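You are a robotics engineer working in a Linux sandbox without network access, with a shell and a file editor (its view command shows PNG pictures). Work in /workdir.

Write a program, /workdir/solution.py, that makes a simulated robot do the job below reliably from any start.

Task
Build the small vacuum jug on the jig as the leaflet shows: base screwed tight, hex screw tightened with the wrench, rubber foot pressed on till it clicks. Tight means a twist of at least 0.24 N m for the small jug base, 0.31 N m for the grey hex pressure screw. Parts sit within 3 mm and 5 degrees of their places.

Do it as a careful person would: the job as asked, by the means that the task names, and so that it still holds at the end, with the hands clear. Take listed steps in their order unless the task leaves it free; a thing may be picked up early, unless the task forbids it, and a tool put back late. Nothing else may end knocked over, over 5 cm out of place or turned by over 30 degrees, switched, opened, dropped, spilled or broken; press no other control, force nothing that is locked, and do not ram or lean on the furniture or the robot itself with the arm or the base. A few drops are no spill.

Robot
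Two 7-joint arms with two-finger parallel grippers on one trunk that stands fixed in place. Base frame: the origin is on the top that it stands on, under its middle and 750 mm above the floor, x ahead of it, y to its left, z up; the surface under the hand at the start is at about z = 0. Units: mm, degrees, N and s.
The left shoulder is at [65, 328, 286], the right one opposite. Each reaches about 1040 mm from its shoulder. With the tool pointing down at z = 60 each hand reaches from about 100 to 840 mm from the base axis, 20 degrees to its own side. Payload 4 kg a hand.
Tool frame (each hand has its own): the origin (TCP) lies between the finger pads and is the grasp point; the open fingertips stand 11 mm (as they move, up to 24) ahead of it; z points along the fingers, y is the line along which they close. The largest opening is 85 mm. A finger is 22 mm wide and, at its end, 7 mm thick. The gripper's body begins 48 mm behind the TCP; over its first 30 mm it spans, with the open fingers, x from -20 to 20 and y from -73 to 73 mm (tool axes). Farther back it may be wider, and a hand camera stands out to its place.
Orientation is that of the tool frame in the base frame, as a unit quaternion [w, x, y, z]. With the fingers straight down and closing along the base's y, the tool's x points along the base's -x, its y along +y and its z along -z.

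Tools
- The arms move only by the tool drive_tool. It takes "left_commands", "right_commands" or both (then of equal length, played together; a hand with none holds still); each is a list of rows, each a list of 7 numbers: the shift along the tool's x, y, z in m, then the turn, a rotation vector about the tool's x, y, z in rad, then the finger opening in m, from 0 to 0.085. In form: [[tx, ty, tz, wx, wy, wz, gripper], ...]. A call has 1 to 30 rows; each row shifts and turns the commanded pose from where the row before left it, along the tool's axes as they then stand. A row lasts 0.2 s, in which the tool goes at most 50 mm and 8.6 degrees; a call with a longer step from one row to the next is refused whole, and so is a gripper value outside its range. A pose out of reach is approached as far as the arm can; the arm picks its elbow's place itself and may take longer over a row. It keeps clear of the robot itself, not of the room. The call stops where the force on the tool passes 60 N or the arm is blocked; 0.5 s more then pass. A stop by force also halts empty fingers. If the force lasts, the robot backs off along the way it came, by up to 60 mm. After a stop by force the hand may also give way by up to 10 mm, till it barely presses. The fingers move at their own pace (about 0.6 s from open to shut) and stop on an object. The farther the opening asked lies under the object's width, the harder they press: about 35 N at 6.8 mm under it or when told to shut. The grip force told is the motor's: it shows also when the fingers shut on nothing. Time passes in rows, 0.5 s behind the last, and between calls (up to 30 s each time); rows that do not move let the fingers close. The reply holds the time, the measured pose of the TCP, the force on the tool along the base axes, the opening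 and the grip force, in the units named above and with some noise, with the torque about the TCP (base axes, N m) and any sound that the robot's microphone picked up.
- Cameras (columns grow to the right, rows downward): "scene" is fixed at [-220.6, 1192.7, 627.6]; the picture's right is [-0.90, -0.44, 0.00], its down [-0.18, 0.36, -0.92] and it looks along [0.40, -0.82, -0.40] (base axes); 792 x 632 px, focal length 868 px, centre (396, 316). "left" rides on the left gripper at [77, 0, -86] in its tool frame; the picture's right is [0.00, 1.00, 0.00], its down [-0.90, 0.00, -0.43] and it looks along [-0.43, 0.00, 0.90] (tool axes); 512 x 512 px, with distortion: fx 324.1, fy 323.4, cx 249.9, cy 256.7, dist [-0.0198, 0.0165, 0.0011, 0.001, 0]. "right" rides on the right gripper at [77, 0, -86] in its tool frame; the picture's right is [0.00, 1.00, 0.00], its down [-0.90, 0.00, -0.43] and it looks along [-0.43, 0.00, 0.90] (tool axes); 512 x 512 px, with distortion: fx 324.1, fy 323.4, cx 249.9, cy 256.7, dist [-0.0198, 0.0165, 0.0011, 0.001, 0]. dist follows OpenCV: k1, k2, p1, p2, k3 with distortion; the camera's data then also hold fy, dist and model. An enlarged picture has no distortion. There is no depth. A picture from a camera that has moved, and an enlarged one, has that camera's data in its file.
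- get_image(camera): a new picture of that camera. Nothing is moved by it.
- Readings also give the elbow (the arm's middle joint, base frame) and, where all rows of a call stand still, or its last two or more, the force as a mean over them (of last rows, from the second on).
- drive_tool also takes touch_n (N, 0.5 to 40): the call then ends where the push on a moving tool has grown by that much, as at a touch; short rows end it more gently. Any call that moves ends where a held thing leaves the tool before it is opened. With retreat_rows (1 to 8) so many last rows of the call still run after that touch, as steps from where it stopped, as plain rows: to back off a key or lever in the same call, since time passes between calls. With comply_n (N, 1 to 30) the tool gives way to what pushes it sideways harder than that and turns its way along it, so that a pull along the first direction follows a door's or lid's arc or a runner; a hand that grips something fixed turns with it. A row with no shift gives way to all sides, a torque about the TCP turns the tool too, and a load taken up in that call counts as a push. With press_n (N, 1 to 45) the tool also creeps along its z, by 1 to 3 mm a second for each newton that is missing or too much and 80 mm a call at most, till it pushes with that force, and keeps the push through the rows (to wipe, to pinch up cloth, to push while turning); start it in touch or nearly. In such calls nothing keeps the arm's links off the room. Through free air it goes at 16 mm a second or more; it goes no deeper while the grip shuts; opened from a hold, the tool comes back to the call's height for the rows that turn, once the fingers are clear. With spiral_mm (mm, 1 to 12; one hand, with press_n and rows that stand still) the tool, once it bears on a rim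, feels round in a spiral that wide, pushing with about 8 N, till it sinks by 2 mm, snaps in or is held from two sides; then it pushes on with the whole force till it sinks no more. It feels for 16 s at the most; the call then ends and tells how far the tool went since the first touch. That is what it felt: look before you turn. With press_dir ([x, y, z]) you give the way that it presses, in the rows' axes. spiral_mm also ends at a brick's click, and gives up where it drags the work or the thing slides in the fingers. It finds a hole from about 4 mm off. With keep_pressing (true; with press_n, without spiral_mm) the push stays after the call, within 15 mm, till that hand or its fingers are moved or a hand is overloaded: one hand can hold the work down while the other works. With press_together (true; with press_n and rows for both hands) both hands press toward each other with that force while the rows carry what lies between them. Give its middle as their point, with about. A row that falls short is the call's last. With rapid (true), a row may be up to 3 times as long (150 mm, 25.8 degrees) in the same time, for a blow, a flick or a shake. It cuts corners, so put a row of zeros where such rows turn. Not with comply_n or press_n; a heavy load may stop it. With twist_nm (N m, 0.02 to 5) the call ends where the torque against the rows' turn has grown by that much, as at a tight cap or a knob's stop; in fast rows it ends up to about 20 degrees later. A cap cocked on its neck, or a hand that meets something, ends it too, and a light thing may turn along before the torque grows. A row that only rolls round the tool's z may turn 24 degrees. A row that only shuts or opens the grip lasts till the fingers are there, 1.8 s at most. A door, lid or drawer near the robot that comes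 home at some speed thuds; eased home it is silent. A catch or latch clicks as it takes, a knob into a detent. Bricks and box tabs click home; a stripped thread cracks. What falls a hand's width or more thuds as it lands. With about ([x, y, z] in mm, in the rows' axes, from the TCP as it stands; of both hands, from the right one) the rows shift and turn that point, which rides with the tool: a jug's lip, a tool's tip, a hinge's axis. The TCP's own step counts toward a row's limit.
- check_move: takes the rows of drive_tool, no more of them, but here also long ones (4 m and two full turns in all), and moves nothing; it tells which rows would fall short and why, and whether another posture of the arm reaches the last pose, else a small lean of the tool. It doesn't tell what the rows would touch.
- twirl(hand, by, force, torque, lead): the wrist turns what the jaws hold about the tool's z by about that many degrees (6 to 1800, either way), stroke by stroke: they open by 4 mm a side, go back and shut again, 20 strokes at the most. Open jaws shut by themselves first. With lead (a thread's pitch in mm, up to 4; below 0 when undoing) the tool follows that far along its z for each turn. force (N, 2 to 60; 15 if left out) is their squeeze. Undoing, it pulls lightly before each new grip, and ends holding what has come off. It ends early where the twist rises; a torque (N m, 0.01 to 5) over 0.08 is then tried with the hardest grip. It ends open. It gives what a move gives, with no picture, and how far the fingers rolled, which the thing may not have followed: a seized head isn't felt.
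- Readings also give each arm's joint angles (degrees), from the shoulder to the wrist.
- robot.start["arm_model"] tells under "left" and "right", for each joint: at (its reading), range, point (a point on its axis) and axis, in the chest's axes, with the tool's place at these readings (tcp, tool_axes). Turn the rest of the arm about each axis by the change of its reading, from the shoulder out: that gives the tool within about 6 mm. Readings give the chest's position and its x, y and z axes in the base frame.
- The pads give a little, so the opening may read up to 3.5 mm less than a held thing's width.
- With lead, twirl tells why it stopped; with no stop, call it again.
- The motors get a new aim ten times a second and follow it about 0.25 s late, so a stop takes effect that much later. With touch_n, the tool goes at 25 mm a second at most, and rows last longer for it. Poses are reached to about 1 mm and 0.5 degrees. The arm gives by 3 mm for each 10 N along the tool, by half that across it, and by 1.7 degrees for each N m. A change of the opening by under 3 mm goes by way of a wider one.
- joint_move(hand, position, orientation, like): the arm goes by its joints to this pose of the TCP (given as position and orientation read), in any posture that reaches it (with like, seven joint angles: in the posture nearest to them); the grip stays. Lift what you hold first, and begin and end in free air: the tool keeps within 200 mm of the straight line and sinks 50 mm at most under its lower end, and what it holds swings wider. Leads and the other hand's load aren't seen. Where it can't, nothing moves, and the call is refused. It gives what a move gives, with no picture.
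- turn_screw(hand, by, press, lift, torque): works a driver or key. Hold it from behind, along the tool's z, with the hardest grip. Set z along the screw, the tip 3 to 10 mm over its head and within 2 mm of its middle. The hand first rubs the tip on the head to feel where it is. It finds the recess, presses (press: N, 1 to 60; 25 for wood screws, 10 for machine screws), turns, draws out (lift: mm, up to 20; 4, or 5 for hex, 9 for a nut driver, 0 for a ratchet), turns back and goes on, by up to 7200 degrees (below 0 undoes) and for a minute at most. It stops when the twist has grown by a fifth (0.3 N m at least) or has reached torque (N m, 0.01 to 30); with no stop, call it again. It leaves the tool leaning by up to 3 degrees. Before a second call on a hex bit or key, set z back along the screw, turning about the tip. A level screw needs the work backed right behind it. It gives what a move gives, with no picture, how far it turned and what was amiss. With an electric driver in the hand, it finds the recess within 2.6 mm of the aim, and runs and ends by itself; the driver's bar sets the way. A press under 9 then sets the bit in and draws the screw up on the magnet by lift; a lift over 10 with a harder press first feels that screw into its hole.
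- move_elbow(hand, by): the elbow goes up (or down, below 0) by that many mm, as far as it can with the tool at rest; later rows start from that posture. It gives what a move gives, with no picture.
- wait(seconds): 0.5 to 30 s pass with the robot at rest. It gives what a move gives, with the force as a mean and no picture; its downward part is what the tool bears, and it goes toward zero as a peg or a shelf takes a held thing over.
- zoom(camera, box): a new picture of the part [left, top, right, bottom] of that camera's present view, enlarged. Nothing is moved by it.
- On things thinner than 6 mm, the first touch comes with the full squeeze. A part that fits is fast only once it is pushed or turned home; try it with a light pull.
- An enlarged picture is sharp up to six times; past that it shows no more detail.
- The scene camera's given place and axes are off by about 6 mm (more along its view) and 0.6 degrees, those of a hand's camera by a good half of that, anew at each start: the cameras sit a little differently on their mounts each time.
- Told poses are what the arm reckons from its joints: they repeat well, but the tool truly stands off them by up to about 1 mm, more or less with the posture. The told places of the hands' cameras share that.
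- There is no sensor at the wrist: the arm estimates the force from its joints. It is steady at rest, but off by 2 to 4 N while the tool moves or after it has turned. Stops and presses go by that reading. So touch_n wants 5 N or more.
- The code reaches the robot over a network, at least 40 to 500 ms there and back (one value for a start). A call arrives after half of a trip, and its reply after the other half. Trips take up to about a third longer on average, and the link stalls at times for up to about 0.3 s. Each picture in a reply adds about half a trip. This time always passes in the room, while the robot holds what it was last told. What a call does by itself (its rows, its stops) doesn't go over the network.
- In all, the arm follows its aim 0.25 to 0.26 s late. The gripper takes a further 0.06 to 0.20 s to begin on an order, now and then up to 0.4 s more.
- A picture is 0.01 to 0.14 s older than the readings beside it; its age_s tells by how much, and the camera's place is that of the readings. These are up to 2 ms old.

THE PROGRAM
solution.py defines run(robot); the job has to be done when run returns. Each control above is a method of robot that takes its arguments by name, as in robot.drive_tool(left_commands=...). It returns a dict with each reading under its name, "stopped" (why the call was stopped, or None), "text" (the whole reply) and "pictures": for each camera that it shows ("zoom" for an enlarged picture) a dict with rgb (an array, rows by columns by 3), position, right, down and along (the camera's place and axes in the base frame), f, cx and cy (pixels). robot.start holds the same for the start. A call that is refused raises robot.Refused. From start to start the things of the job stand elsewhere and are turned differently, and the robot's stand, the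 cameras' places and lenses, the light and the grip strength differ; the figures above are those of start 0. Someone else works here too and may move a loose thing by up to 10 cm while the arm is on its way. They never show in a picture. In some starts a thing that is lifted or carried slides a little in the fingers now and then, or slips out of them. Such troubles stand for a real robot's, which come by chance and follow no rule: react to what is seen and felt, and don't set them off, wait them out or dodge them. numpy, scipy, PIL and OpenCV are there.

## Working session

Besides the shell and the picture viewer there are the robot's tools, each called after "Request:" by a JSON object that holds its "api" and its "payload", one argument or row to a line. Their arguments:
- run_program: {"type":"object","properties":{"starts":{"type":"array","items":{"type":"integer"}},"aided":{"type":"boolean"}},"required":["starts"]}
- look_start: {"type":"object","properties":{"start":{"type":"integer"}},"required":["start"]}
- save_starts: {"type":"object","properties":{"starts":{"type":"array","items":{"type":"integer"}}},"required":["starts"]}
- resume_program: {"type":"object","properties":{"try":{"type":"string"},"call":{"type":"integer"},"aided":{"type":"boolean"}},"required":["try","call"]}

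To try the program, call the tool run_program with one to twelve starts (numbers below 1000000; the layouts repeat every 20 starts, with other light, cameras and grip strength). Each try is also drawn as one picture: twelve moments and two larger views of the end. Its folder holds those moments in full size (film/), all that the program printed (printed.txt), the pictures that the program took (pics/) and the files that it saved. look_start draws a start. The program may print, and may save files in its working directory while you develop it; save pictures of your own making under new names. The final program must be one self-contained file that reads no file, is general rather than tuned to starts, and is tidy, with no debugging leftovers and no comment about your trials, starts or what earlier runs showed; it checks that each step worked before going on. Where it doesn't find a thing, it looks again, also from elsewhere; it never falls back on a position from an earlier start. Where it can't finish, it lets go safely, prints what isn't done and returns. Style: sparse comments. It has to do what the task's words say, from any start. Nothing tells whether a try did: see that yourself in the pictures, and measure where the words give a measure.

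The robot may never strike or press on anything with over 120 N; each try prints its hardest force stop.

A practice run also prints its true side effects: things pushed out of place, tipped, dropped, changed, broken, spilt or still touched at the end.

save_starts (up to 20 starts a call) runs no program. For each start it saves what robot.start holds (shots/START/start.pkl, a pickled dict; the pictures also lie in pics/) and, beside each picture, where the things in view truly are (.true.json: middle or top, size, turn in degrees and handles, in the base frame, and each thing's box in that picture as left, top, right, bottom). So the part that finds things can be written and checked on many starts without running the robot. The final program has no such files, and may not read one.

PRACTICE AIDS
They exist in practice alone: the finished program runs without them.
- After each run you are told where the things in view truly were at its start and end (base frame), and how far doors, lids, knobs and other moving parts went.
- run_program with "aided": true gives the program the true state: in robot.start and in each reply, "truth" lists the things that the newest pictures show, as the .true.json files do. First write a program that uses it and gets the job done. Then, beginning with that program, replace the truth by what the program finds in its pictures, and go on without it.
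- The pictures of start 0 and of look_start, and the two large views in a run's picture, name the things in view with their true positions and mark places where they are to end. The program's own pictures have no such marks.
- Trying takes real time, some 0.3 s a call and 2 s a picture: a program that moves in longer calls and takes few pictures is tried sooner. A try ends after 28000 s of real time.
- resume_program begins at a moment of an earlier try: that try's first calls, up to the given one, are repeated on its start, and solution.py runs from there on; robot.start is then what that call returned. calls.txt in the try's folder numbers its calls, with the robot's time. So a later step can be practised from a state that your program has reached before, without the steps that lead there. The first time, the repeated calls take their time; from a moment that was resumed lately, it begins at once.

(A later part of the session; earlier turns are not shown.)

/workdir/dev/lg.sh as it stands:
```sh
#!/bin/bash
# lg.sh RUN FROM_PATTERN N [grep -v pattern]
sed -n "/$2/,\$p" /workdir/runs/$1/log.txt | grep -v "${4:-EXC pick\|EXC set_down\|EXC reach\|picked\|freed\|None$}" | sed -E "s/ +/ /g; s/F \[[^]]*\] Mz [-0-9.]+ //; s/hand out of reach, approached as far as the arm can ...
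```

```bash
cd /workdir && dev/lg.sh 028_start63 'plan wrench' 60; cat runs/028_start63/printed.txt | cut -c1-600
```

```text
[275 564s] plan wrench 2 right pick [ 9 313 54 62 0] place [ 45 378 229 -0 0] [324 -58 175] y45 t0
[278 576s] sight wrench True 0.25 [ 368 -275 0] y72 t0 d [-0 0 0 -0] Twre[369, -277, 36] y-108 t0 z0 z# 37
[281 583s] took wrench op 36 [-17 29 -36 128 33 31 28] Twre[369, -276, 61] y-108 t0 z25
[284 588s] inhand wrench [ 334 -117 222] y45 t0 [28, 28, 17, 7, 28, 26, 15, 11, 11, 7, 7, 7, 4, 5] used [ 1 -1 -0 -1 -0] Twre[334, -119, 258] y-135 t0 z222 z# 38
[285 588s] sight screw True 0.38 [324 -59 169] y45 t0 d [0 0 0 0] Tscr[324, -61, 180] y-14 t0 z169 z# 39
[289 595s] ! ['r6: touch'] [325, -60, 245] op 36 Twre[325, -61, 227] y-134 t1 z190
[292 600s] ! ['r15: touch'] [323, -60, 230] op 36 Twre[324, -61, 211] y-134 t1 z174
[292 600s] lowered wrench True [-1 -0 0] Twre[324, -61, 211] y-134 t1 z174
[298 606s] sight wrench True 0.23 [324 -59 175] y46 t0 d [-0 -0 0 0] Twre[324, -61, 211] y-134 t0 z175 z# 40
[311 630s] sight wrench True 0.29 [323 -59 175] y-74 t0 d [-0 -0 0 -0] Twre[324, -60, 211] y106 t0 z175 z# 41
[311 630s] stroke wrench 0.02 [-0, -0, -0.06, -0.14, -0.09, -0] Twre[324, -60, 211] y106 t0 z175 Tscr[324, -60, 180] y-133 t0 z169
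[324 657s] sight wrench True 0.30 [323 -59 175] y-253 t0 d [-0 -0 0 0] Twre[324, -60, 211] y-74 t0 z175 z# 42
[324 657s] stroke wrench 0.06 [-0.02, -0.04, -0.05, -0.03, -0.08, -0.18] Twre[324, -60, 211] y-74 t0 z175 Tscr[324, -60, 179] y48 t0 z168
[337 684s] sight wrench True 0.30 [323 -59 175] y-74 t0 d [0 0 0 0] Twre[324, -60, 211] y106 t0 z175 z# 43
[337 684s] stroke wrench 0.14 [-0.02, -0.02, -0.01, -0.13, -0.15, -0.19] Twre[324, -60, 211] y106 t0 z175 Tscr[324, -60, 178] y-133 t0 z167
[341 697s] ! ['r13: twist'] [324, -59, 230] op 36 
[360 718s] sight wrench True 0.26 [323 -59 175] y-165 t0 d [ 0 -0 0 7] Twre[324, -60, 211] y14 t0 z176 z# 44
[360 718s] stroke wrench 0.84 [0.79, 0, 0.76, -0.03, -0.07, -0.08] Twre[324, -60, 211] y14 t0 z176 Tscr[324, -60, 178] y134 t0 z167
[364 726s] ! ['r3: twist'] [323, -59, 230] op 36 
[377 741s] sight wrench True 0.26 [323 -59 175] y-166 t0 d [ 0 0 0 12] Twre[324, -60, 211] y14 t0 z176 z# 45
[377 741s] stroke wrench 0.81 [0.81, 0.77, 0.71, -0.06, -0.05, -0.02] Twre[324, -60, 211] y14 t0 z176 Tscr[324, -60, 178] y134 t0 z167
[377 741s] plan wrench 6 right pick [ 45 377 229 -32 0] place [ 10 313 54 -118 0] [ 368 -275 0] y72 t0
[383 756s] sight wrench True 0.26 [324 -59 175] y-166 t0 d [0 0 0 0] Twre[324, -60, 211] y14 t0 z176 z# 46
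[386 763s] took wrench op 36 [ 15 17 -39 101 11 66 -44] Twre[324, -59, 211] y14 t0 z176
[388 765s] SLIDE wrench [-52 114 196 150] tool [ 345 -138 272]
[388 765s] ! ['r7: the held thing left the tool'] [345, -138, 272] op 26 Twre[247, -217, 32] y27 t150 z-10
[388 765s] EXC drive Lost('a part slipped out of the fingers')
[395 777s] ! ['r20: touch'] [325, -59, 213] op 6 
[395 777s] top screw 166 Tscr[324, -60, 178] y135 t0 z167
[395 777s] plan foot 4 left pick [-82 548 21 22 0] place [-55 471 195 -4 0] [324 -59 174] y0 t0
[403 800s] sight foot True 0.24 [ 135 -214 0] y0 t0 d [-0 -1 0 0] Tfoo[137, -214, 11] y-34 t0 z0 z# 47
[406 806s] took foot op 57 [ 66 53 -30 82 30 53 -44] Tfoo[136, -214, 36] y-34 t0 z25
[410 811s] inhand foot [297 -13 218] y0 t0 [42, 46, 2, 16, 46, 24, 2, 9, 10] used [-0 0 -0 -0 0] Tfoo[298, -14, 230] y-34 t0 z219 z# 48
[411 811s] sight base True 0.30 [323 -59 106] y-40 t0 d [ 0 -0 0 0] Tbas[324, -60, 144] y90 t0 z107 z# 49
[415 820s] ! ['r17: touch'] [323, -59, 195] op 57 Tfoo[324, -60, 185] y-34 t0 z174
[415 820s] lowered foot True [-0 -0 -0] Tfoo[324, -60, 185] y-34 t0 z174
[420 825s] sight foot True 0.37 [323 -59 174] y0 t0 d [-1 0 0 0] Tfoo[324, -60, 185] y-34 t0 z174 z# 50
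[423 833s] ! ['r21: touch'] [323, -59, 220] op 20 
[423 833s] top foot 174 Tfoo[324, -60, 185] y-34 t0 z174
[424 834s] ! ['heard: snap'] [323, -59, 240] op 20 
[427 840s] ! ['r19: touch'] [323, -59, 220] op 20 
[427 840s] top foot 174 Tfoo[324, -60, 185] y-34 t0 z174
[437 857s] spot wrench 340 [ 238 -200 63] y-154 t150 ['18t150', '17t150', '9t150', '9t150'] Twre[247, -217, 32] y27 t150 z-10 # 9
[443 870s] spot wrench 35 [ 239 -200 63] y-154 t150 ['12t150', '12t150', '12t150', '5t150'] Twre[247, -217, 32] y27 t150 z-10 # 10
[443 870s] plan wrench 10 right pick [ -9 267 59 -54 35] place [ -1 340 33 -88 -20] [ 400 -435 23] y-180 t95
[446 891s] sight wrench True 0.16 [ 238 -199 63] y-153 t150 d [-1 0 0 0] Twre[247, -217, 32] y27 t150 z-10 z# 57
[449 898s] took wrench op 42 [-15 31 -7 140 -42 38 -16] Twre[247, -217, 57] y27 t150 z15
[454 918s] ! ['r21: touch'] [399, -446, 33] op 42 Twre[399, -471, 20] y0 t95 z-4
[455 919s] ! ['r3: touch'] [399, -446, 33] op 42 Twre[399, -471, 20] y0 t95 z-4
[458 922s] set [ 400 -435 23] y-180 t95 ['Twre[399, -471, 20] y0 t95 z-4']
[458 922s] plan wrench 19 right pick [-35 415 33 -55 16] place [ 23 370 46 -113 -79] [ 400 -500 0] y0 t0
[462 935s] sight wrench True 0.14 [ 398 -436 23] y-180 t95 d [-1 -1 0 -0] Twre[399, -471, 20] y0 t95 z-4 z# 58
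[465 942s] took wrench op 36 [-38 37 -4 112 -16 42 -42] Twre[399, -472, 45] y0 t95 z21
[470 963s] ! ['the right forearm leant on something, up to 66 N', 'hardest press of base, trunk or arm so far: 63 N', 'r20: the arm was blocked (forearm on something outside)'] [402, -482, 48] op 36 T
[471 965s] ! ['the right forearm leant on something, up to 49 N', 'hardest press of base, trunk or arm so far: 63 N', 'r7: touch'] [404, -481, 48] op 36 Twre[404, -496, 37] y-1 t2 z-2
[472 967s] ! ['the right forearm leant on something, up to 37 N', 'hardest press of base, trunk or arm so far: 63 N'] [404, -482, 49] op 48 
[473 968s] MOVED shell [-3 3 1] Tshe[322, -45, 64] y-88 t7 z4 tool [ 404 -482 49]
[473 968s] MOVED wrench [-2 38 6] Twre[408, -457, 42] y0 t1 z5 tool [ 404 -482 49]
[473 968s] ! ['the right forearm leant on something, up to 37 N', 'hardest press of base, trunk or arm so far: 63 N'] [402, -444, 55] op 48 
[474 970s] MOVED shell [ 3 -4 -1] Tshe[325, -49, 63] y-89 t0 z10 tool [ 402 -444 55]
Trying again: a part slipped out of the fingers.
Trying again: the wrench is out of reach.
Trying again: the wrench is out of reach.
Trying again: the wrench is out of reach.
Stopped: the wrench is out of reach. Not done: wrench put back.
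elbow 366 cpu 375 ['slide shell [-1  0 -3  1]', 'slide wrench [-53 114 196 150]', 'search wrench', 'via wrench 150>95', 'via wrench 95>0', 'moved shell 4', 'moved wrench 39', 'moved shell 5', 'moved wrench 313', 'moved box of rubber feet 10', 'search wrench', 'via wrench 150>95', 'search wrench', 'via wrench 150>95', 'search wrench', 'via wrench 150>95', 'search wrench', 'via wrench 150>95', 'search wrench', 'via wrench 150>95', 'search wrench', 'via wrench 150>95', 'search wrench', 'search wrench', 'via wrench 95>95', 'search wrench', 'via wrench 150>95', 'search wrench', 'via wrench 95>95', 
```

```bash
cd /workdir && dev/lg.sh 028_start38 'plan wrench' 70; cat runs/028_start38/printed.txt | cut -c1-600
```

```text
[269 595s] plan wrench 3 right pick [ 35 358 54 72 0] place [ 70 497 229 0 0] [224 139 175] y70 t0
[274 613s] sight wrench True 0.27 [ 353 -123 0] y-252 t0 d [-0 0 0 0] Twre[354, -123, 36] y-72 t0 z0 z# 37
[277 621s] took wrench op 35 [ 16 31 -26 120 23 33 50] Twre[353, -124, 61] y-72 t0 z25
[278 623s] SLIDE wrench [ 2 64 233 95] tool [ 352 -122 273]
[278 623s] ! ['heard: thud'] [352, -122, 273] op 26 Twre[413, -98, 21] y-58 t95 z-10
[278 623s] EXC drive Lost('a part slipped out of the fingers')
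[287 637s] spot wrench 340 [ 382 -117 23] y-58 t95 ['17t95', '17t95', '17t95', '9t150'] Twre[413, -98, 21] y-58 t95 z-8 # 9
[294 651s] spot wrench 35 [ 381 -117 23] y-57 t95 ['19t95', '19t95', '13t95', '10t150'] Twre[413, -98, 21] y-58 t95 z-8 # 10
[294 651s] plan wrench 55 left pick [-41 574 33 73 16] place [-25 354 46 -94 -79] [ 220 -100 0] y-30 t0
[294 651s] plan wrench 0 right pick [ 33 428 34 -1 0] place [ 48 332 34 41 0] [ 280 -124 23] y0 t95
[297 672s] sight wrench True 0.28 [ 381 -118 23] y-57 t95 d [ 0 -0 0 0] Twre[413, -98, 21] y-58 t95 z-8 z# 44
[300 680s] took wrench op 36 [ 19 38 -20 109 22 37 -21] Twre[413, -98, 45] y-58 t95 z18
[301 682s] SLIDE wrench [ -3 -3 217 0] tool [419 -95 252]
[301 682s] ! ['r5: the held thing left the tool'] [419, -95, 252] op 26 Twre[411, -97, 21] y-65 t95 z-11
[301 682s] EXC drive Lost('a part slipped out of the fingers')
[310 693s] spot wrench 340 [ 378 -112 23] y-66 t95 ['16t95', '16t95', '15t95', '8t95'] Twre[411, -97, 21] y-65 t95 z-11 # 11
[317 706s] spot wrench 35 [ 377 -111 23] y-65 t95 ['17t95', '17t95', '10t95', '8t95'] Twre[411, -97, 21] y-65 t95 z-11 # 12
[317 706s] plan wrench 27 left pick [-41 585 33 65 16] place [-25 354 46 -94 -79] [ 220 -100 0] y-30 t0
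[323 732s] sight wrench True 0.14 [ 379 -111 23] y-65 t95 d [ 1 -0 0 0] Twre[411, -97, 21] y-65 t95 z-11 z# 51
[324 734s] ! ['r4: touch'] [420, -93, 108] op 50 
[324 734s] EXC take ('wrench',) Blocked('the left hand did not get where it was sent')
[333 751s] spot wrench 340 [ 377 -111 23] y-66 t95 ['15t95', '15t95', '15t95', '7t95'] Twre[411, -97, 21] y-65 t95 z-11 # 13
[339 763s] spot wrench 35 [ 377 -112 23] y-65 t95 ['17t95', '17t95', '10t95', '8t95'] Twre[411, -97, 21] y-65 t95 z-11 # 14
[339 763s] plan wrench 28 right pick [ 31 516 33 -7 16] place [ -0 379 46 120 -79] [280 -60 0] y-150 t0
[342 778s] sight wrench True 0.17 [ 378 -111 23] y-64 t95 d [1 0 0 0] Twre[411, -97, 21] y-65 t95 z-11 z# 58
[343 780s] ! ['r3: touch'] [420, -92, 110] op 50 
[343 780s] EXC take ('wrench',) Blocked('the right hand did not get where it was sent')
[350 789s] spot wrench 340 [ 377 -111 23] y-66 t95 ['16t95', '16t95', '16t95', '7t95'] Twre[411, -97, 21] y-65 t95 z-11 # 15
[357 802s] spot wrench 35 [ 377 -112 23] y-65 t95 ['17t95', '17t95', '8t95', '8t95'] Twre[411, -97, 21] y-65 t95 z-11 # 16
[357 802s] plan wrench 47 left pick [-41 585 33 65 16] place [-25 354 46 -94 -79] [ 220 -100 0] y-30 t0
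[357 802s] plan wrench 5 left pick [ -49 554 34 -105 0] place [-59 466 34 29 0] [336 -92 23] y60 t95
[362 832s] sight wrench True 0.25 [ 378 -112 23] y-65 t95 d [ 1 -0 0 0] Twre[411, -97, 21] y-65 t95 z-11 z# 65
[365 839s] took wrench op 36 [ 29 55 -40 80 38 58 78] Twre[412, -97, 45] y-65 t95 z14
[367 846s] SLIDE wrench [ 1 -0 8 -4] tool [299 -70 252]
[369 857s] ! ['r15: touch'] [298, -71, 48] op 35 Twre[306, -76, 26] y61 t89 z-15
[370 859s] ! ['r6: touch'] [297, -70, 47] op 35 Twre[306, -75, 24] y61 t88 z-16
[373 863s] set [336 -92 23] y60 t95 ['Twre[303, -77, 21] y62 t95 z-4']
[373 863s] plan wrench 22 right pick [ 62 344 33 87 16] place [ -0 379 46 120 -79] [280 -60 0] y-150 t0
[379 890s] sight wrench True 0.17 [332 -93 23] y61 t95 d [-3 -1 0 1] Twre[303, -77, 21] y62 t95 z-4 z# 66
[382 898s] took wrench op 36 [ 40 35 -30 125 57 40 36] Twre[303, -77, 45] y62 t95 z20
[385 912s] SLIDE wrench [-82 -66 75 0] tool [286 -72 128]
[385 912s] ! ['r5: the held thing left the tool'] [286, -72, 128] op 26 Twre[193, -44, 21] y70 t95 z-15
[385 912s] EXC drive Lost('a part slipped out of the fingers')
[397 933s] spot wrench 340 [226 -57 23] y70 t95 ['11t95', '11t95', '11t95', '8t150'] Twre[193, -44, 21] y70 t95 z-15 # 17
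[404 954s] spot wrench 35 [226 -56 23] y69 t95 ['10t95', '10t95', '9t95', '6t150'] Twre[193, -44, 21] y70 t95 z-15 # 18
[404 954s] plan wrench 59 right pick [ 82 321 33 77 16] place [ -0 379 46 120 -79] [280 -60 0] y-150 t0
[404 954s] plan wrench 1 left pick [-71 392 34 51 0] place [-66 438 34 36 0] [276 -92 23] y60 t95
[410 993s] sight wrench True 0.22 [226 -55 23] y70 t95 d [-0 0 0 0] Twre[193, -44, 21] y70 t95 z-15 z# 73
[414 1002s] took wrench op 36 [ 57 35 -20 115 20 33 -72] Twre[193, -44, 46] y70 t95 z10
[419 1018s] ! ['r19: touch'] [238, -70, 39] op 36 Twre[246, -74, 25] y60 t94 z-15
[420 1020s] ! ['r3: touch'] [238, -70, 40] op 36 Twre[246, -74, 25] y60 t94 z-15
[423 1024s] set [276 -92 23] y60 t95 ['Twre[244, -76, 21] y60 t95 z-5']
[423 1024s] plan wrench 21 right pick [ 71 320 33 78 16] place [ -0 379 46 120 -79] [280 -60 0] y-150 t0
[429 1050s] sight wrench True 0.14 [274 -96 23] y60 t95 d [-2 -3 0 0] Twre[244, -76, 21] y60 t95 z-5 z# 74
[432 1059s] took wrench op 36 [ 43 36 -39 129 59 44 21] Twre[243, -79, 45] y60 t95 z20
[434 1068s] SLIDE wrench [ -2 -0 1 -92] tool [287 -73 265]
[436 1080s] ! ['r20: touch'] [287, -71, 50] op 36 Twre[279, -57, 37] y27 t2 z0
[437 1082s] ! ['r3: touch'] [287, -71, 50] op 36 Twre[279, -57, 37] y27 t2 z0
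[439 1084s] MOVED wrench [ 19 -34 7] Twre[301, -90, 43] y28 t1 z6 tool [287 -71 49]
[440 1086s] set [280 -60 0] y-150 t0 ['Twre[302, -90, 97] y29 t2 z60']
[440 1086s] plan wrench 2 right pick [ 50 348 54 -20 0] place [ 70 497 229 0 0] [224 139 175] y-109 t0
[442 1094s] MOVED wrench [ 83 33 -204] Twre[392, -60, 32] y-29 t150 z-10 tool [ 306 -106 248]
[442 1094s] ! ['heard: thud'] [337, -87, 248] op 85 
[445 1102s] sight wrench False 0.01 [273 -58 0] y-142 t0 d [-6 1 0 7] Twre[392, -60, 32] y-29 t150 z-10 z# 75
[452 1112s] spot wrench 340 [399 -44 63] y-208 t150 ['13t150', '7t150', '6t150', '5t150'] Twre[392, -60, 32] y-29 t150 z-10 # 19
[459 1125s] spot wrench 35 [400 -45 63] y-209 t150 ['11t150', '11t150', '6t150', '5t150'] Twre[392, -60, 32] y-29 t150 z-10 # 20
[459 1125s] plan wrench 7 right pick [ 34 354 60 26 -16] place [ 18 460 31 -48 39] [336 -92 23] y60 t95
[462 1149s] sight wrench True 0.26 [399 -45 63] y-210 t150 d [-0 0 0 -0] Twre[392, -60, 32] y-29 t150 z-10 z# 82
[466 1158s] took wrench op 42 [ 18 30 -22 121 16 16 9] Twre[392, -59, 57] y-29 t150 z15
[468 1164s] SLIDE wrench [ 5 1 4 -27] tool [330 -88 279]
Trying again: a part slipped out of the fingers.
Trying again: a part slipped out of the fingers.
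Trying again: a part slipped out of the fingers.
Stopped: a part slipped out of the fingers. Not done: wrench on the screw, screw tightened, wrench off the screw, screw checked, foot on the base, foot pressed home, wrench put back.
elbow 310 cpu 162 ['slide screw [ 0  0  4 -1]', 'slide wrench [  3  65 234  95]', 'search wrench', 'via wrench 95>95', 'slide wrench [ -4  -3 217   0]', 'search wrench', 'via wrench 95>0', 'search wrench', 'via wrench 95>0', 'search wrench', 'via wrench 95>95', 'slide wrench [ 2 -1  8 -4]', 'via wrench 95>0', 'slide wrench [-82 -66  76   0]', 'search wrench', 'via wrench 95>95', 'via wrench 95>0', 'slide wrench [ -2   0   2 -92]', 'moved wrench 40', 'moved wrench 223', 'search wrench', 'via wrench 150>95', 'slide wrench [  5   1   5 -27]', 'via wrench 95>0', 'search wrench', 'via wrench 150>95
```

```bash
cd /workdir; cat dev/e_drop2.py; ls dev
```

```text
def _run(robot):
    job=Job(robot);job.survey();rng=np.random.default_rng(int(job.arms[0].mount[0]*1e6)%9999)
    for n in DROPS:
        _G.notes=[];_log('=====',n)
        try:
            seats={a:job.seats(n,a) for a in job.arms} if 'screw' in job.things or n!='wrench' else dict.fromkeys(job.arms,[job.things[n]])
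            job.pick(n,seats);home=job.sources[n][0]
            arm=job.arm;arm.rise(arm.tool[2,3]+rng.uniform(90,170))
            arm.drive([arm.tool@turn(y=rng.uniform(-4,4) if n in('liner',) else rng.choice([-1,1])*rng.uniform(8,25),x=rng.choice([-15,15]) if n=='wrench' else 0)])
            arm.load_width=None;arm.set_jaws(85);arm.rise(arm.tool[2,3]+80);job.free_hand()
            def step():
                job.pick(n,seats);job.arm.rise(230);job.check_grip([(0,0),(4,0),(8,0)]);job.set_down(job.sources[n][-1]);job.sight(n)
            try: step()
            except Trouble as e: print(' again',e);job.free_hand();step()
            t=_G.T[n]
            print(n,'OK' if t['tilt']%180<3 else 'BAD',[x.replace(' '+n,'') for x in _G.notes if not x.startswith(('slide','moved '+n))])
        except (Trouble,robot.Refused) as e:
            print(n,'X',e,_true(n));job.free_hand()
    _G.notes=[]
ba.py
e1.py
e2.py
e3.py
e4.py
e5.py
e6.py
e_drop.py
e_drop2.py
ed.py
h.py
lg.sh
lib0.py
meas.py
mock.py
shim.py
show.py
show2.py
sol_021.py
sol_022.py
sol_024_final.py
t_cal.py
t_det.py
t_drop.py
t_drop2.py
t_hand.py
t_mounts.py
t_plan.py
t_sight.py
t_spot.py
t_spot2.py
tune.py
util.py
vis0.py
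```

```bash
cd /workdir && dev/lg.sh 028_start70 'SLIDE wrench' 40; grep -h "picked wrench" runs/028*/log.txt | cut -c1-100 | head -20
```

```text
[382 710s] SLIDE wrench [ -2 107 193 150] tool [ 358 -342 244]
[382 710s] ! ['heard: thud', 'r2: the held thing left the tool'] [358, -342, 244] op 26 Twre[465, -340, 32] y-78 t150 z-10
[382 710s] EXC drive Lost('a part slipped out of the fingers')
[389 723s] ! ['r19: touch'] [325, -62, 212] op 6 
[389 723s] top screw 166 Tscr[324, -60, 178] y52 t0 z167
[389 723s] plan foot 8 left pick [-74 618 23 -45 -15] place [-50 397 197 -29 -15] [325 -59 174] y40 t0
[395 745s] sight foot True 0.26 [ 185 -337 0] y0 t0 d [0 0 0 0] Tfoo[186, -337, 11] y-72 t0 z0 z# 47
[398 751s] took foot op 57 [ 62 60 -27 64 17 49 36] Tfoo[186, -337, 37] y-72 t0 z25
[403 757s] inhand foot [315 -7 220] y39 t0 [40, 42, 25, 10, 42, 24, 17, 13, 10] used [-0 -0 -0 -0 -0] Tfoo[316, -7, 231] y-32 t0 z220 z# 48
[404 757s] sight base True 0.33 [324 -60 106] y9 t0 d [0 1 0 0] Tbas[324, -60, 144] y170 t0 z107 z# 49
[408 766s] ! ['r17: touch'] [323, -58, 198] op 57 Tfoo[324, -60, 185] y-32 t1 z173
[408 766s] lowered foot True [ 0 -0 0] Tfoo[324, -60, 185] y-32 t1 z173
[413 770s] sight foot True 0.39 [324 -61 174] y40 t0 d [-1 -1 0 0] Tfoo[324, -60, 185] y-32 t0 z174 z# 50
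[416 777s] ! ['r19: touch'] [323, -61, 219] op 19 
[416 777s] top foot 174 Tfoo[324, -60, 185] y-32 t0 z174
[417 778s] ! ['heard: snap'] [324, -60, 241] op 19 
[420 784s] ! ['r19: touch'] [324, -61, 219] op 19 
[420 784s] top foot 173 Tfoo[324, -60, 185] y-32 t0 z174
[431 800s] spot wrench 340 [ 447 -344 63] y-78 t150 ['21t150', '21t150', '12t150', '12t150'] Twre[465, -340, 32] y-78 t150 z-10 # 9
[439 814s] spot wrench 35 [ 447 -345 63] y-78 t150 ['15t150', '14t150', '8t150', '8t150'] Twre[465, -340, 32] y-78 t150 z-10 # 10
[439 814s] plan wrench 10 right pick [ 1 528 60 10 25] place [ 6 342 32 -96 -30] [ 400 -435 23] y-180 t95
[442 830s] sight wrench True 0.27 [ 446 -345 63] y-78 t150 d [-0 -0 0 0] Twre[465, -340, 32] y-78 t150 z-10 z# 57
[445 837s] took wrench op 42 [-10 47 -19 87 17 74 -4] Twre[465, -341, 57] y-78 t149 z16
[449 858s] ! ['r20: touch'] [400, -446, 32] op 42 Twre[401, -472, 20] y-180 t94 z-4
[450 859s] ! ['r4: touch'] [400, -446, 32] op 42 Twre[401, -472, 20] y-180 t94 z-4
[453 862s] set [ 400 -435 23] y-180 t95 ['Twre[401, -472, 20] y-180 t95 z-4']
[453 862s] plan wrench 19 right pick [-35 415 33 -55 16] place [ 23 370 46 -113 -79] [ 400 -500 0] y0 t0
[457 877s] sight wrench True 0.15 [ 400 -436 23] y-180 t95 d [ 0 -0 0 -0] Twre[401, -472, 20] y-180 t95 z-4 z# 58
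[460 883s] took wrench op 36 [-37 36 -2 112 -17 42 -42] Twre[400, -471, 45] y-180 t95 z21
[464 904s] ! ['r21: touch'] [401, -486, 45] op 36 Twre[402, -499, 36] y-180 t0 z0
[465 905s] ! ['r4: touch'] [401, -486, 45] op 36 Twre[402, -500, 36] y-180 t0 z0
[467 908s] MOVED shell [-2 4 1] Tshe[322, -45, 64] y-88 t8 z3 tool [ 401 -486 45]
[467 908s] ! ['the right forearm leant on something, up to 37 N', 'hardest press of base, trunk or arm so far: 36 N'] [401, -451, 56] op 48 
[468 909s] MOVED shell [ 3 -4 -1] Tshe[325, -49, 63] y-90 t0 z10 tool [ 401 -451 56]
[468 909s] ! ['the right forearm leant on something, up to 36 N', 'heard: pop', 'hardest press of base, trunk or arm so far: 36 N'] [401, -446, 104] op 48 
[468 909s] set [ 400 -500 0] y0 t0 ['Twre[401, -500, 36] y-180 t0 z0']
[468 909s] plan wrench 3 right pick [-26 380 54 26 0] place [ -2 297 54 95 0] [ 357 -343 0] y-267 t0
[469 910s] ! ['hardest press of base, trunk or arm so far: 36 N'] [401, -445, 250] op 85 
[470 917s] ! ['hardest press of base, trunk or arm so far: 36 N'] [422, -433, 251] op 85 
[471 919s] ! ['hardest press of base, trunk or arm so far: 36 N'] [401, -500, 251] op 85 
[270 534s] picked wrench op 35.9 gf 38.2 [-36  42 -60 123  53  47  22]
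[406 745s] picked wrench op 35.9 gf 39.5 [ 16  16 -37 101  11  66 -42]
[277 621s] picked wrench op 35.9 gf 26.2 [ 16  31 -26 120  23  33  50]
[330 773s] picked wrench op 36.0 gf 37.0 [  5  42 -39 103  35  47  28]
[453 1011s] picked wrench op 36.0 gf 36.8 [  4   8 -36 110   5  64 -94]
[322 620s] picked wrench op 36.0 gf 25.3 [ 26  41 -26  98  24  47  28]
[443 818s] picked wrench op 36.0 gf 25.4 [-14  -4 -43 119  -3  63 -95]
[320 703s] picked wrench op 36.0 gf 26.8 [ 17  37 -19 104  17  42  44]
[428 898s] picked wrench op 36.0 gf 26.9 [  3   8 -36 110   5  64 -96]
[304 623s] picked wrench op 35.8 gf 33.9 [ -9  29 -24 123  22  32  30]
[426 821s] picked wrench op 35.8 gf 34.1 [  4  21 -54 101  18  68 -54]
[281 583s] picked wrench op 36.1 gf 39.4 [-17  29 -36 128  33  31  28]
[386 763s] picked wrench op 36.1 gf 41.1 [ 15  17 -39 101  11  66 -44]
[280 566s] picked wrench op 36.1 gf 26.8 [-10  24 -27 134  26  26  44]
[389 746s] picked wrench op 36.1 gf 27.7 [ 17  16 -37 101  11  66 -41]
[412 699s] picked wrench op 35.9 gf 24.6 [ 16  33 -22 114  20  37  27]
[557 915s] picked wrench op 35.9 gf 24.4 [ 24   7 -27 110   3  64 -45]
[274 528s] picked wrench op 36.0 gf 35.2 [ -6  23  -3 132   2  26 -86]
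[379 701s] picked wrench op 36.0 gf 36.4 [ 14  16 -39 102  11  66 -66]
[477 932s] picked wrench op 36.0 gf 36.1 [ -5  32  31 118 -28  37  54]
```

```bash
cd /workdir && for f in runs/*/log.txt; do if grep -q "took wrench op 4" $f; then echo == $f; grep -A6 "took wrench op 4" $f | grep -v "EXC\|freed\|spot" | sed -E "s/ +/ /g; s/F \[[^]]*\] Mz [-0-9.]+ //" | cut -c1-170 | head -16; fi; done | head -120
```

```text
== runs/025_start3/log.txt
[690 2141s] took wrench op 42.4 [ 14 25 -27 131 24 28 22] Twre[301, -148, 58] y174 t150 z16
[691 2142s] ! ['stops so far: 1, the hardest at 81 N'] [299.2, -155.5, 218.0] op 42.4
[692 2149s] ! ['stops so far: 1, the hardest at 81 N'] [404.0, -521.5, 217.8] op 42.4
[693 2151s] ! ['stops so far: 1, the hardest at 81 N'] [372.4, -548.5, 62.8] op 42.4
[694 2155s] ! ['heard: thud, thud', 'stops so far: 1, the hardest at 81 N', 'r16: touch'] [372.8, -547.9, 29.2] op 42.4
[695 2156s] ! ['stops so far: 1, the hardest at 81 N', 'r3: touch'] [372.8, -548.0, 29.2] op 42.4
[696 2158s] ! ['stops so far: 1, the hardest at 81 N'] [372.8, -548.0, 29.1] op 54.0
--
[705 2181s] took wrench op 42.4 [ -26 63 -42 106 -111 -93 1] Twre[382, -529, 30] y150 t127 z-9
[706 2182s] SLIDE wrench [-1.1 -0.2 3.5 8.0] tool [ 380.3 -531.3 189.9]
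[706 2182s] ! ['stops so far: 1, the hardest at 81 N'] [380.3, -531.3, 189.9] op 42.4
[707 2189s] SLIDE wrench [ -0.7 0.3 3.5 -71.0] tool [ 325.6 -352.7 190.5]
[707 2189s] ! ['stops so far: 1, the hardest at 81 N'] [325.6, -352.7, 190.5] op 42.4
[708 2192s] ! ['stops so far: 1, the hardest at 81 N'] [324.0, -472.7, 61.2] op 42.4
[709 2194s] ! ['stops so far: 1, the hardest at 81 N', 'r11: touch'] [324.0, -472.6, 39.6] op 42.4
--
== runs/025_start7/log.txt
[665 2014s] took wrench op 42.4 [ 69 41 -10 104 67 31 -105] Twre[306, -184, 57] y-120 t150 z14
[670 2028s] ! ['r14: touch'] [305.6, 493.7, 38.2] op 42.4
[671 2030s] ! ['r5: touch'] [305.9, 493.8, 38.0] op 42.4
[673 2032s] set [316.1 487.6 23.7] y60.0 t95 ['Twre[286, 505, 21] y-121 t95 z-11']
[673 2032s] plan wrench 16.7 left pick [ 85.9 294.0 29.4 -115.9 -52.0] place [ 11.6 398.1 26.7 -41.6 43.0] [260.0 520.0 0.0] y-120.0 t0
[677 2043s] sight wrench True 0.33 [315.9 486.3 23.7] y58.8 t95 d [-0.2 -1.3 0.0 -1.2] Twre[286, 505, 21] y-121 t95 z-11 z# 233
[680 2050s] took wrench op 42.4 [-113 58 -38 134 -37 24 152] Twre[286, 505, 44] y-121 t98 z10
[684 2064s] ! ['r15: touch'] [268.5, 515.7, 30.5] op 42.4
[685 2066s] ! ['r4: touch'] [268.7, 515.7, 30.1] op 42.4
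[687 2069s] MOVED wrench [-58.0 17.0 -15.0] Twre[205, 537, 21] y-126 t95 z-9 tool [268.6 515.8 30.1]
[687 2069s] set [260.0 520.0 0.0] y-120.0 t0 ['Twre[205, 537, 21] y-126 t95 z-9']
[687 2069s] plan wrench 0.5 left pick [ 43.5 275.9 54.4 16.5 0.0] place [-47.8 391.4 229.9 15.0 0.0] [323.1 40.2 175.5] y-212.7 t0
[690 2075s] sight wrench False 0.05 [253.2 523.1 0.0] y-112.5 t0 d [-6.8 3.1 0.0 7.5] Twre[207, 539, 21] y-126 t95 z-10 z# 234
--
[709 2146s] took wrench op 42.4 [-93 35 -12 135 -39 32 156] Twre[207, 540, 46] y-126 t95 z16
[713 2156s] ! ['r16: touch'] [515.3, 498.3, 33.4] op 42.4
== runs/026_start38/log.txt
[433 910s] took wrench op 42.4 [ 19 36 -18 113 19 34 -8] Twre[418, -102, 44] y-48 t95 z19
[436 919s] ! ['r18: touch'] [281.0, -107.7, 38.2] op 42.4 Twre[281, -88, 22] y0 t98 z-6
[437 921s] ! ['r4: touch'] [281.1, -107.8, 38.1] op 42.4 Twre[281, -88, 22] y0 t98 z-6
[439 924s] set [ 280.0 -124.8 23.7] y0.0 t95 ['Twre[281, -89, 20] y0 t95 z-4']
[439 924s] plan wrench 16.8 right pick [ 61.6 463.2 31.8 28.4 35.0] place [ 4.6 360.4 23.9 115.4 -60.0] [280.0 -60.0 0.0] y-150.0 t0
[442 932s] sight wrench True 0.18 [ 279.7 -125.7 23.7] y-0.3 t95 d [-0.3 -1.0 0.0 -0.3] Twre[281, -89, 20] y0 t95 z-4 z# 63
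[445 939s] took wrench op 42.4 [ 43 50 -29 102 35 72 -2] Twre[280, -90, 43] y0 t99 z15
[449 951s] inhand wrench [279.9 -60.0 44.2] y-150.0 t0 [35, 14, 13, 7, 8, 20, 18, 22, 25, 40, 24, 23, 22, 9, 11, 9, 11, 11, 14] used [-2.3 -0.8 -0.0 -2.5 -0.4] Twre[279, 
[451 956s] ! ['r11: touch'] [287.7, -71.4, 35.9] op 42.4 Twre[281, -60, 48] y30 t3 z11
[452 960s] ! ['r16: touch'] [288.5, -72.4, 23.9] op 42.4 Twre[282, -62, 36] y30 t2 z0
[454 963s] set [280.0 -60.0 0.0] y-150.0 t0 ['Twre[279, -57, 91] y29 t12 z50']
[454 963s] plan wrench 1.1 right pick [ 50.8 348.3 54.4 -20.8 0.0] place [ 70.7 497.5 229.9 -3.0 0.0] [224.6 139.5 175.5] y-112.3 t0
[455 966s] MOVED wrench [-36.0 55.0 -70.0] Twre[243, -2, 21] y59 t95 z-15 tool [288.0 -72.5 111.4]
--
[483 1044s] took wrench op 41.6 [ 65 47 -29 112 57 65 15] Twre[243, -4, 38] y63 t113 z-15
[484 1046s] SLIDE wrench [ 76.3 4.4 205.4 -18.0] tool [250.5 -7.8 252.9]
== runs/028_start38/log.txt
[466 1158s] took wrench op 42.4 [ 18 30 -22 121 16 16 9] Twre[392, -59, 57] y-29 t150 z15
[468 1164s] SLIDE wrench [ 5.4 1.0 4.8 -27.0] tool [330.6 -88.6 279.8]
[471 1178s] ! ['r14: touch'] [329.4, -88.4, 49.1] op 42.4 Twre[307, -75, 30] y-118 t122 z-15
[472 1179s] ! ['r4: touch'] [329.4, -88.4, 49.0] op 42.4 Twre[307, -75, 30] y-118 t122 z-15
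[475 1184s] set [336.1 -92.4 23.7] y60.0 t95 ['Twre[320, -82, 21] y-118 t95 z-12']
[475 1184s] plan wrench 22.1 right pick [ 62.1 344.1 33.7 87.9 16.0] place [ -0.8 379.1 46.3 120.8 -79.0] [280.0 -60.0 0.0] y-150.0 t0
[479 1203s] sight wrench False 0.08 [336.6 -93.1 23.7] y59.1 t95 d [ 0.5 -0.7 0.0 -0.9] Twre[320, -82, 21] y-118 t95 z-12 z# 83
== runs/028_start63/log.txt
[449 898s] took wrench op 42.3 [-15 31 -7 140 -42 38 -16] Twre[247, -217, 57] y27 t150 z15
[454 918s] ! ['r21: touch'] [399.4, -446.1, 33.3] op 42.3 Twre[399, -471, 20] y0 t95 z-4
[455 919s] ! ['r3: touch'] [399.4, -446.2, 33.3] op 42.3 Twre[399, -471, 20] y0 t95 z-4
[458 922s] set [ 400.0 -435.2 23.7] y-180.0 t95 ['Twre[399, -471, 20] y0 t95 z-4']
[458 922s] plan wrench 19.5 right pick [-35.0 415.0 33.7 -55.0 16.0] place [ 23.5 370.9 46.3 -113.5 -79.0] [ 400.0 -500.0 0.0] y0.0 t0
[462 935s] sight wrench True 0.14 [ 398.9 -436.3 23.7] y-180.1 t95 d [-1.1 -1.0 0.0 -0.1] Twre[399, -471, 20] y0 t95 z-4 z# 58
[465 942s] took wrench op 36.8 [-38 37 -4 112 -16 42 -42] Twre[399, -472, 45] y0 t95 z21
== runs/028_start70/log.txt
[445 837s] took wrench op 42.4 [-10 47 -19 87 17 74 -4] Twre[465, -341, 57] y-78 t149 z16
[449 858s] ! ['r20: touch'] [400.2, -446.2, 32.7] op 42.4 Twre[401, -472, 20] y-180 t94 z-4
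[450 859s] ! ['r4: touch'] [400.3, -446.1, 32.7] op 42.4 Twre[401, -472, 20] y-180 t94 z-4
[453 862s] set [ 400.0 -435.2 23.7] y-180.0 t95 ['Twre[401, -472, 20] y-180 t95 z-4']
[453 862s] plan wrench 19.5 right pick [-35.0 415.0 33.7 -55.0 16.0] place [ 23.5 370.9 46.3 -113.5 -79.0] [ 400.0 -500.0 0.0] y0.0 t0
[457 877s] sight wrench True 0.15 [ 400.4 -436.1 23.7] y-180.1 t95 d [ 0.4 -0.9 0.0 -0.1] Twre[401, -472, 20] y-180 t95 z-4 z# 58
[460 883s] took wrench op 36.9 [-37 36 -2 112 -17 42 -42] Twre[400, -471, 45] y-180 t95 z21
```

```bash
cd /workdir && ls runs/028_start38 runs/028_start38/film; ls runs/028_start38/pics | sed -n 50,62p; sed -n 320,328p runs/028_start38/calls.txt | cut -c1-300; grep -n "r4: touch\|r3: touch" runs/028_start38/log.txt | cut -c1-200 | head; cat mont.py
```

```text
runs/028_start38:
calls.txt
film
film.png
log.txt
mounts.json
pics
printed.txt
recs.pkl
solution.py
spots.pkl
truth.json

runs/028_start38/film:
00_0s.png
01_49s.png
02_100s.png
03_160s.png
04_223s.png
05_319s.png
06_440s.png
07_613s.png
08_846s.png
09_993s.png
10_1164s.png
11_1358s.png
110_zoom.png
114_zoom.json
114_zoom.png
122_zoom.json
122_zoom.png
133_zoom.json
133_zoom.png
144_zoom.json
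144_zoom.png
152_zoom.json
152_zoom.png
161_zoom.json
161_zoom.png
320 723.5 s drive_tool
321 724.6 s drive_tool
322 732.2 s drive_tool
323 732.4 s zoom
324 734.2 s drive_tool
325 736.1 s drive_tool
326 741.7 s drive_tool
327 742.6 s drive_tool
328 745.9 s drive_tool
104:[324 734s]     ! ['r4: touch'] [420.7, -93.7, 108.0] F [-1.5, 1.5, 2.4] Mz 0.07 op 50.4 
111:[343 780s]     ! ['r3: touch'] [420.8, -92.2, 110.9] F [-2.2, -2.9, 0.3] Mz -0.27 op 50.4 
141:[420 1020s]    ! ['r3: touch'] [238.8, -70.2, 40.0] F [1.3, 0.0, -2.1] Mz 0.02 op 36.4 Twre[246, -74, 25] y60 t94 z-15
148:[437 1082s]    ! ['r3: touch'] [287.4, -71.9, 50.2] F [1.2, 2.6, -4.1] Mz 0.29 op 36.9 Twre[279, -57, 37] y27 t2 z0
163:[472 1179s]    ! ['r4: touch'] [329.4, -88.4, 49.0] F [0.5, -0.7, -3.5] Mz 0.0 op 42.4 Twre[307, -75, 30] y-118 t122 z-15
import sys,cv2,numpy as np
def mont(files,out,cols,w=None):
    ims=[cv2.imread(f) if isinstance(f,str) else f for f in files]
    if w: ims=[cv2.resize(i,(w,int(i.shape[0]*w/i.shape[1])),interpolation=cv2.INTER_AREA if w<i.shape[1] else cv2.INTER_CUBIC) for i in ims]
    H=max(i.shape[0] for i in ims);W=max(i.shape[1] for i in ims)
    rows=(len(ims)+cols-1)//cols
    M=np.zeros((rows*H,cols*W,3),np.uint8)
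    for k,i in enumerate(ims):
        r,c=divmod(k,cols);M[r*H:r*H+i.shape[0],c*W:c*W+i.shape[1]]=i
        t=files[k][-28:] if isinstance(files[k],str) else str(k)
        cv2.putText(M,t,(c*W+3,r*H+14),0,0.45,(0,255,255),1)
    cv2.imwrite(out,M)
if __name__=='__main__':
    mont(sys.argv[4:],sys.argv[1],int(sys.argv[2]),int(sys.argv[3]))
```

```bash
cd /workdir && python3 mont.py v/a.png 3 420 runs/028_start38/pics/323_zoom.png runs/028_start38/pics/317_zoom.png runs/028_start38/film/08_846s.png; grep -h -B1 "EXC reach" runs/02[2-8]*/log.txt | grep "touch" | sed -E "s/ +/ /g" | cut -c1-160 | head -40
```

```text
[150 320s] ! ['r11: touch'] [324.2, -369.5, 79.4] F [-0.8, 1.6, -1.3] Mz 0.03 op 50.4
[1073 3489s] ! ['stops so far: 2, the hardest at 61 N', 'r10: touch'] [407.4, -11.3, 55.9] F [-0.3, -2.5, -0.3] Mz 0.21 op 44.8
[1569 4596s] ! ['stops so far: 1, the hardest at 81 N', 'r15: touch'] [310.1, -601.6, 31.9] F [0.6, 0.1, 0.9] Mz -0.14 op 44.9
[72 228s] ! ['r16: touch'] [498.5, -32.9, 57.5] F [-1.0, 0.2, 0.5] Mz -0.03 op 71.2
[570 1469s] ! ['r21: touch'] [63.8, -59.8, 49.6] F [-1.1, -0.1, 0.9] Mz -0.15 op 66.0 
[591 1529s] ! ['r21: touch'] [66.0, -60.9, 48.4] F [-0.9, 0.0, 0.5] Mz 0.01 op 66.0 
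[686 1782s] ! ['r22: touch'] [75.5, -58.7, 42.3] F [-0.5, -0.4, 1.8] Mz 0.05 op 66.0 
[324 734s] ! ['r4: touch'] [420.7, -93.7, 108.0] F [-1.5, 1.5, 2.4] Mz 0.07 op 50.4 
[343 780s] ! ['r3: touch'] [420.8, -92.2, 110.9] F [-2.2, -2.9, 0.3] Mz -0.27 op 50.4 [ WARN:0@0.014] global loadsave.cpp:275 findDecoder imread_('runs/028_start38/pics/323_zoom.png'): can't open/read file: check file path/integrity
[ WARN:0@0.014] global loadsave.cpp:275 findDecoder imread_('runs/028_start38/pics/317_zoom.png'): can't open/read file: check file path/integrity
Traceback (most recent call last):
  File "/workdir/mont.py", line 14, in <module>
    mont(sys.argv[4:],sys.argv[1],int(sys.argv[2]),int(sys.argv[3]))
    ~~~~^^^^^^^^^^^^^^^^^^^^^^^^^^^^^^^^^^^^^^^^^^^^^^^^^^^^^^^^^^^^
  File "/workdir/mont.py", line 4, in mont
    if w: ims=[cv2.resize(i,(w,int(i.shape[0]*w/i.shape[1])),interpolation=cv2.INTER_AREA if w<i.shape[1] else cv2.INTER_CUBIC) for i in ims]
                                   ^^^^^^^
AttributeError: 'NoneType' object has no attribute 'shape'
```

View /workdir/v/a.png

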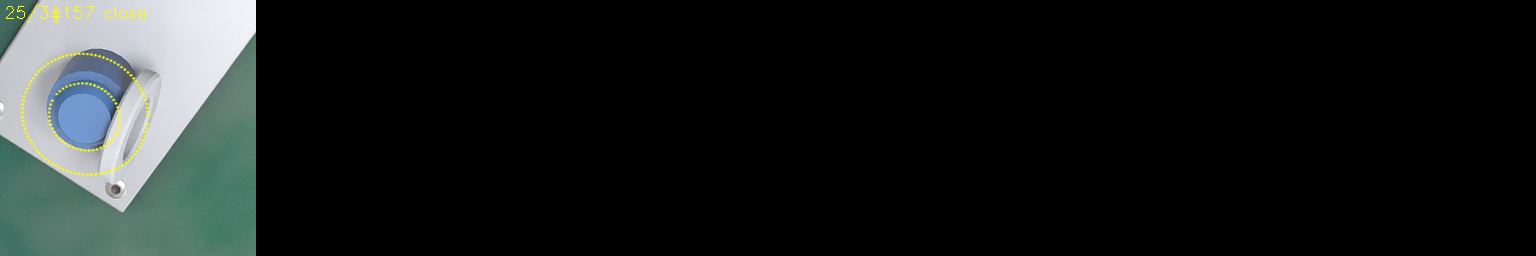

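```bash
cd /workdir && Z=($(ls runs/028_start38/pics/*zoom.png)); python3 mont.py v/a.png 3 420 ${Z[51]} ${Z[49]} runs/028_start38/film/08_846s.png
```

```text
(no output)
```

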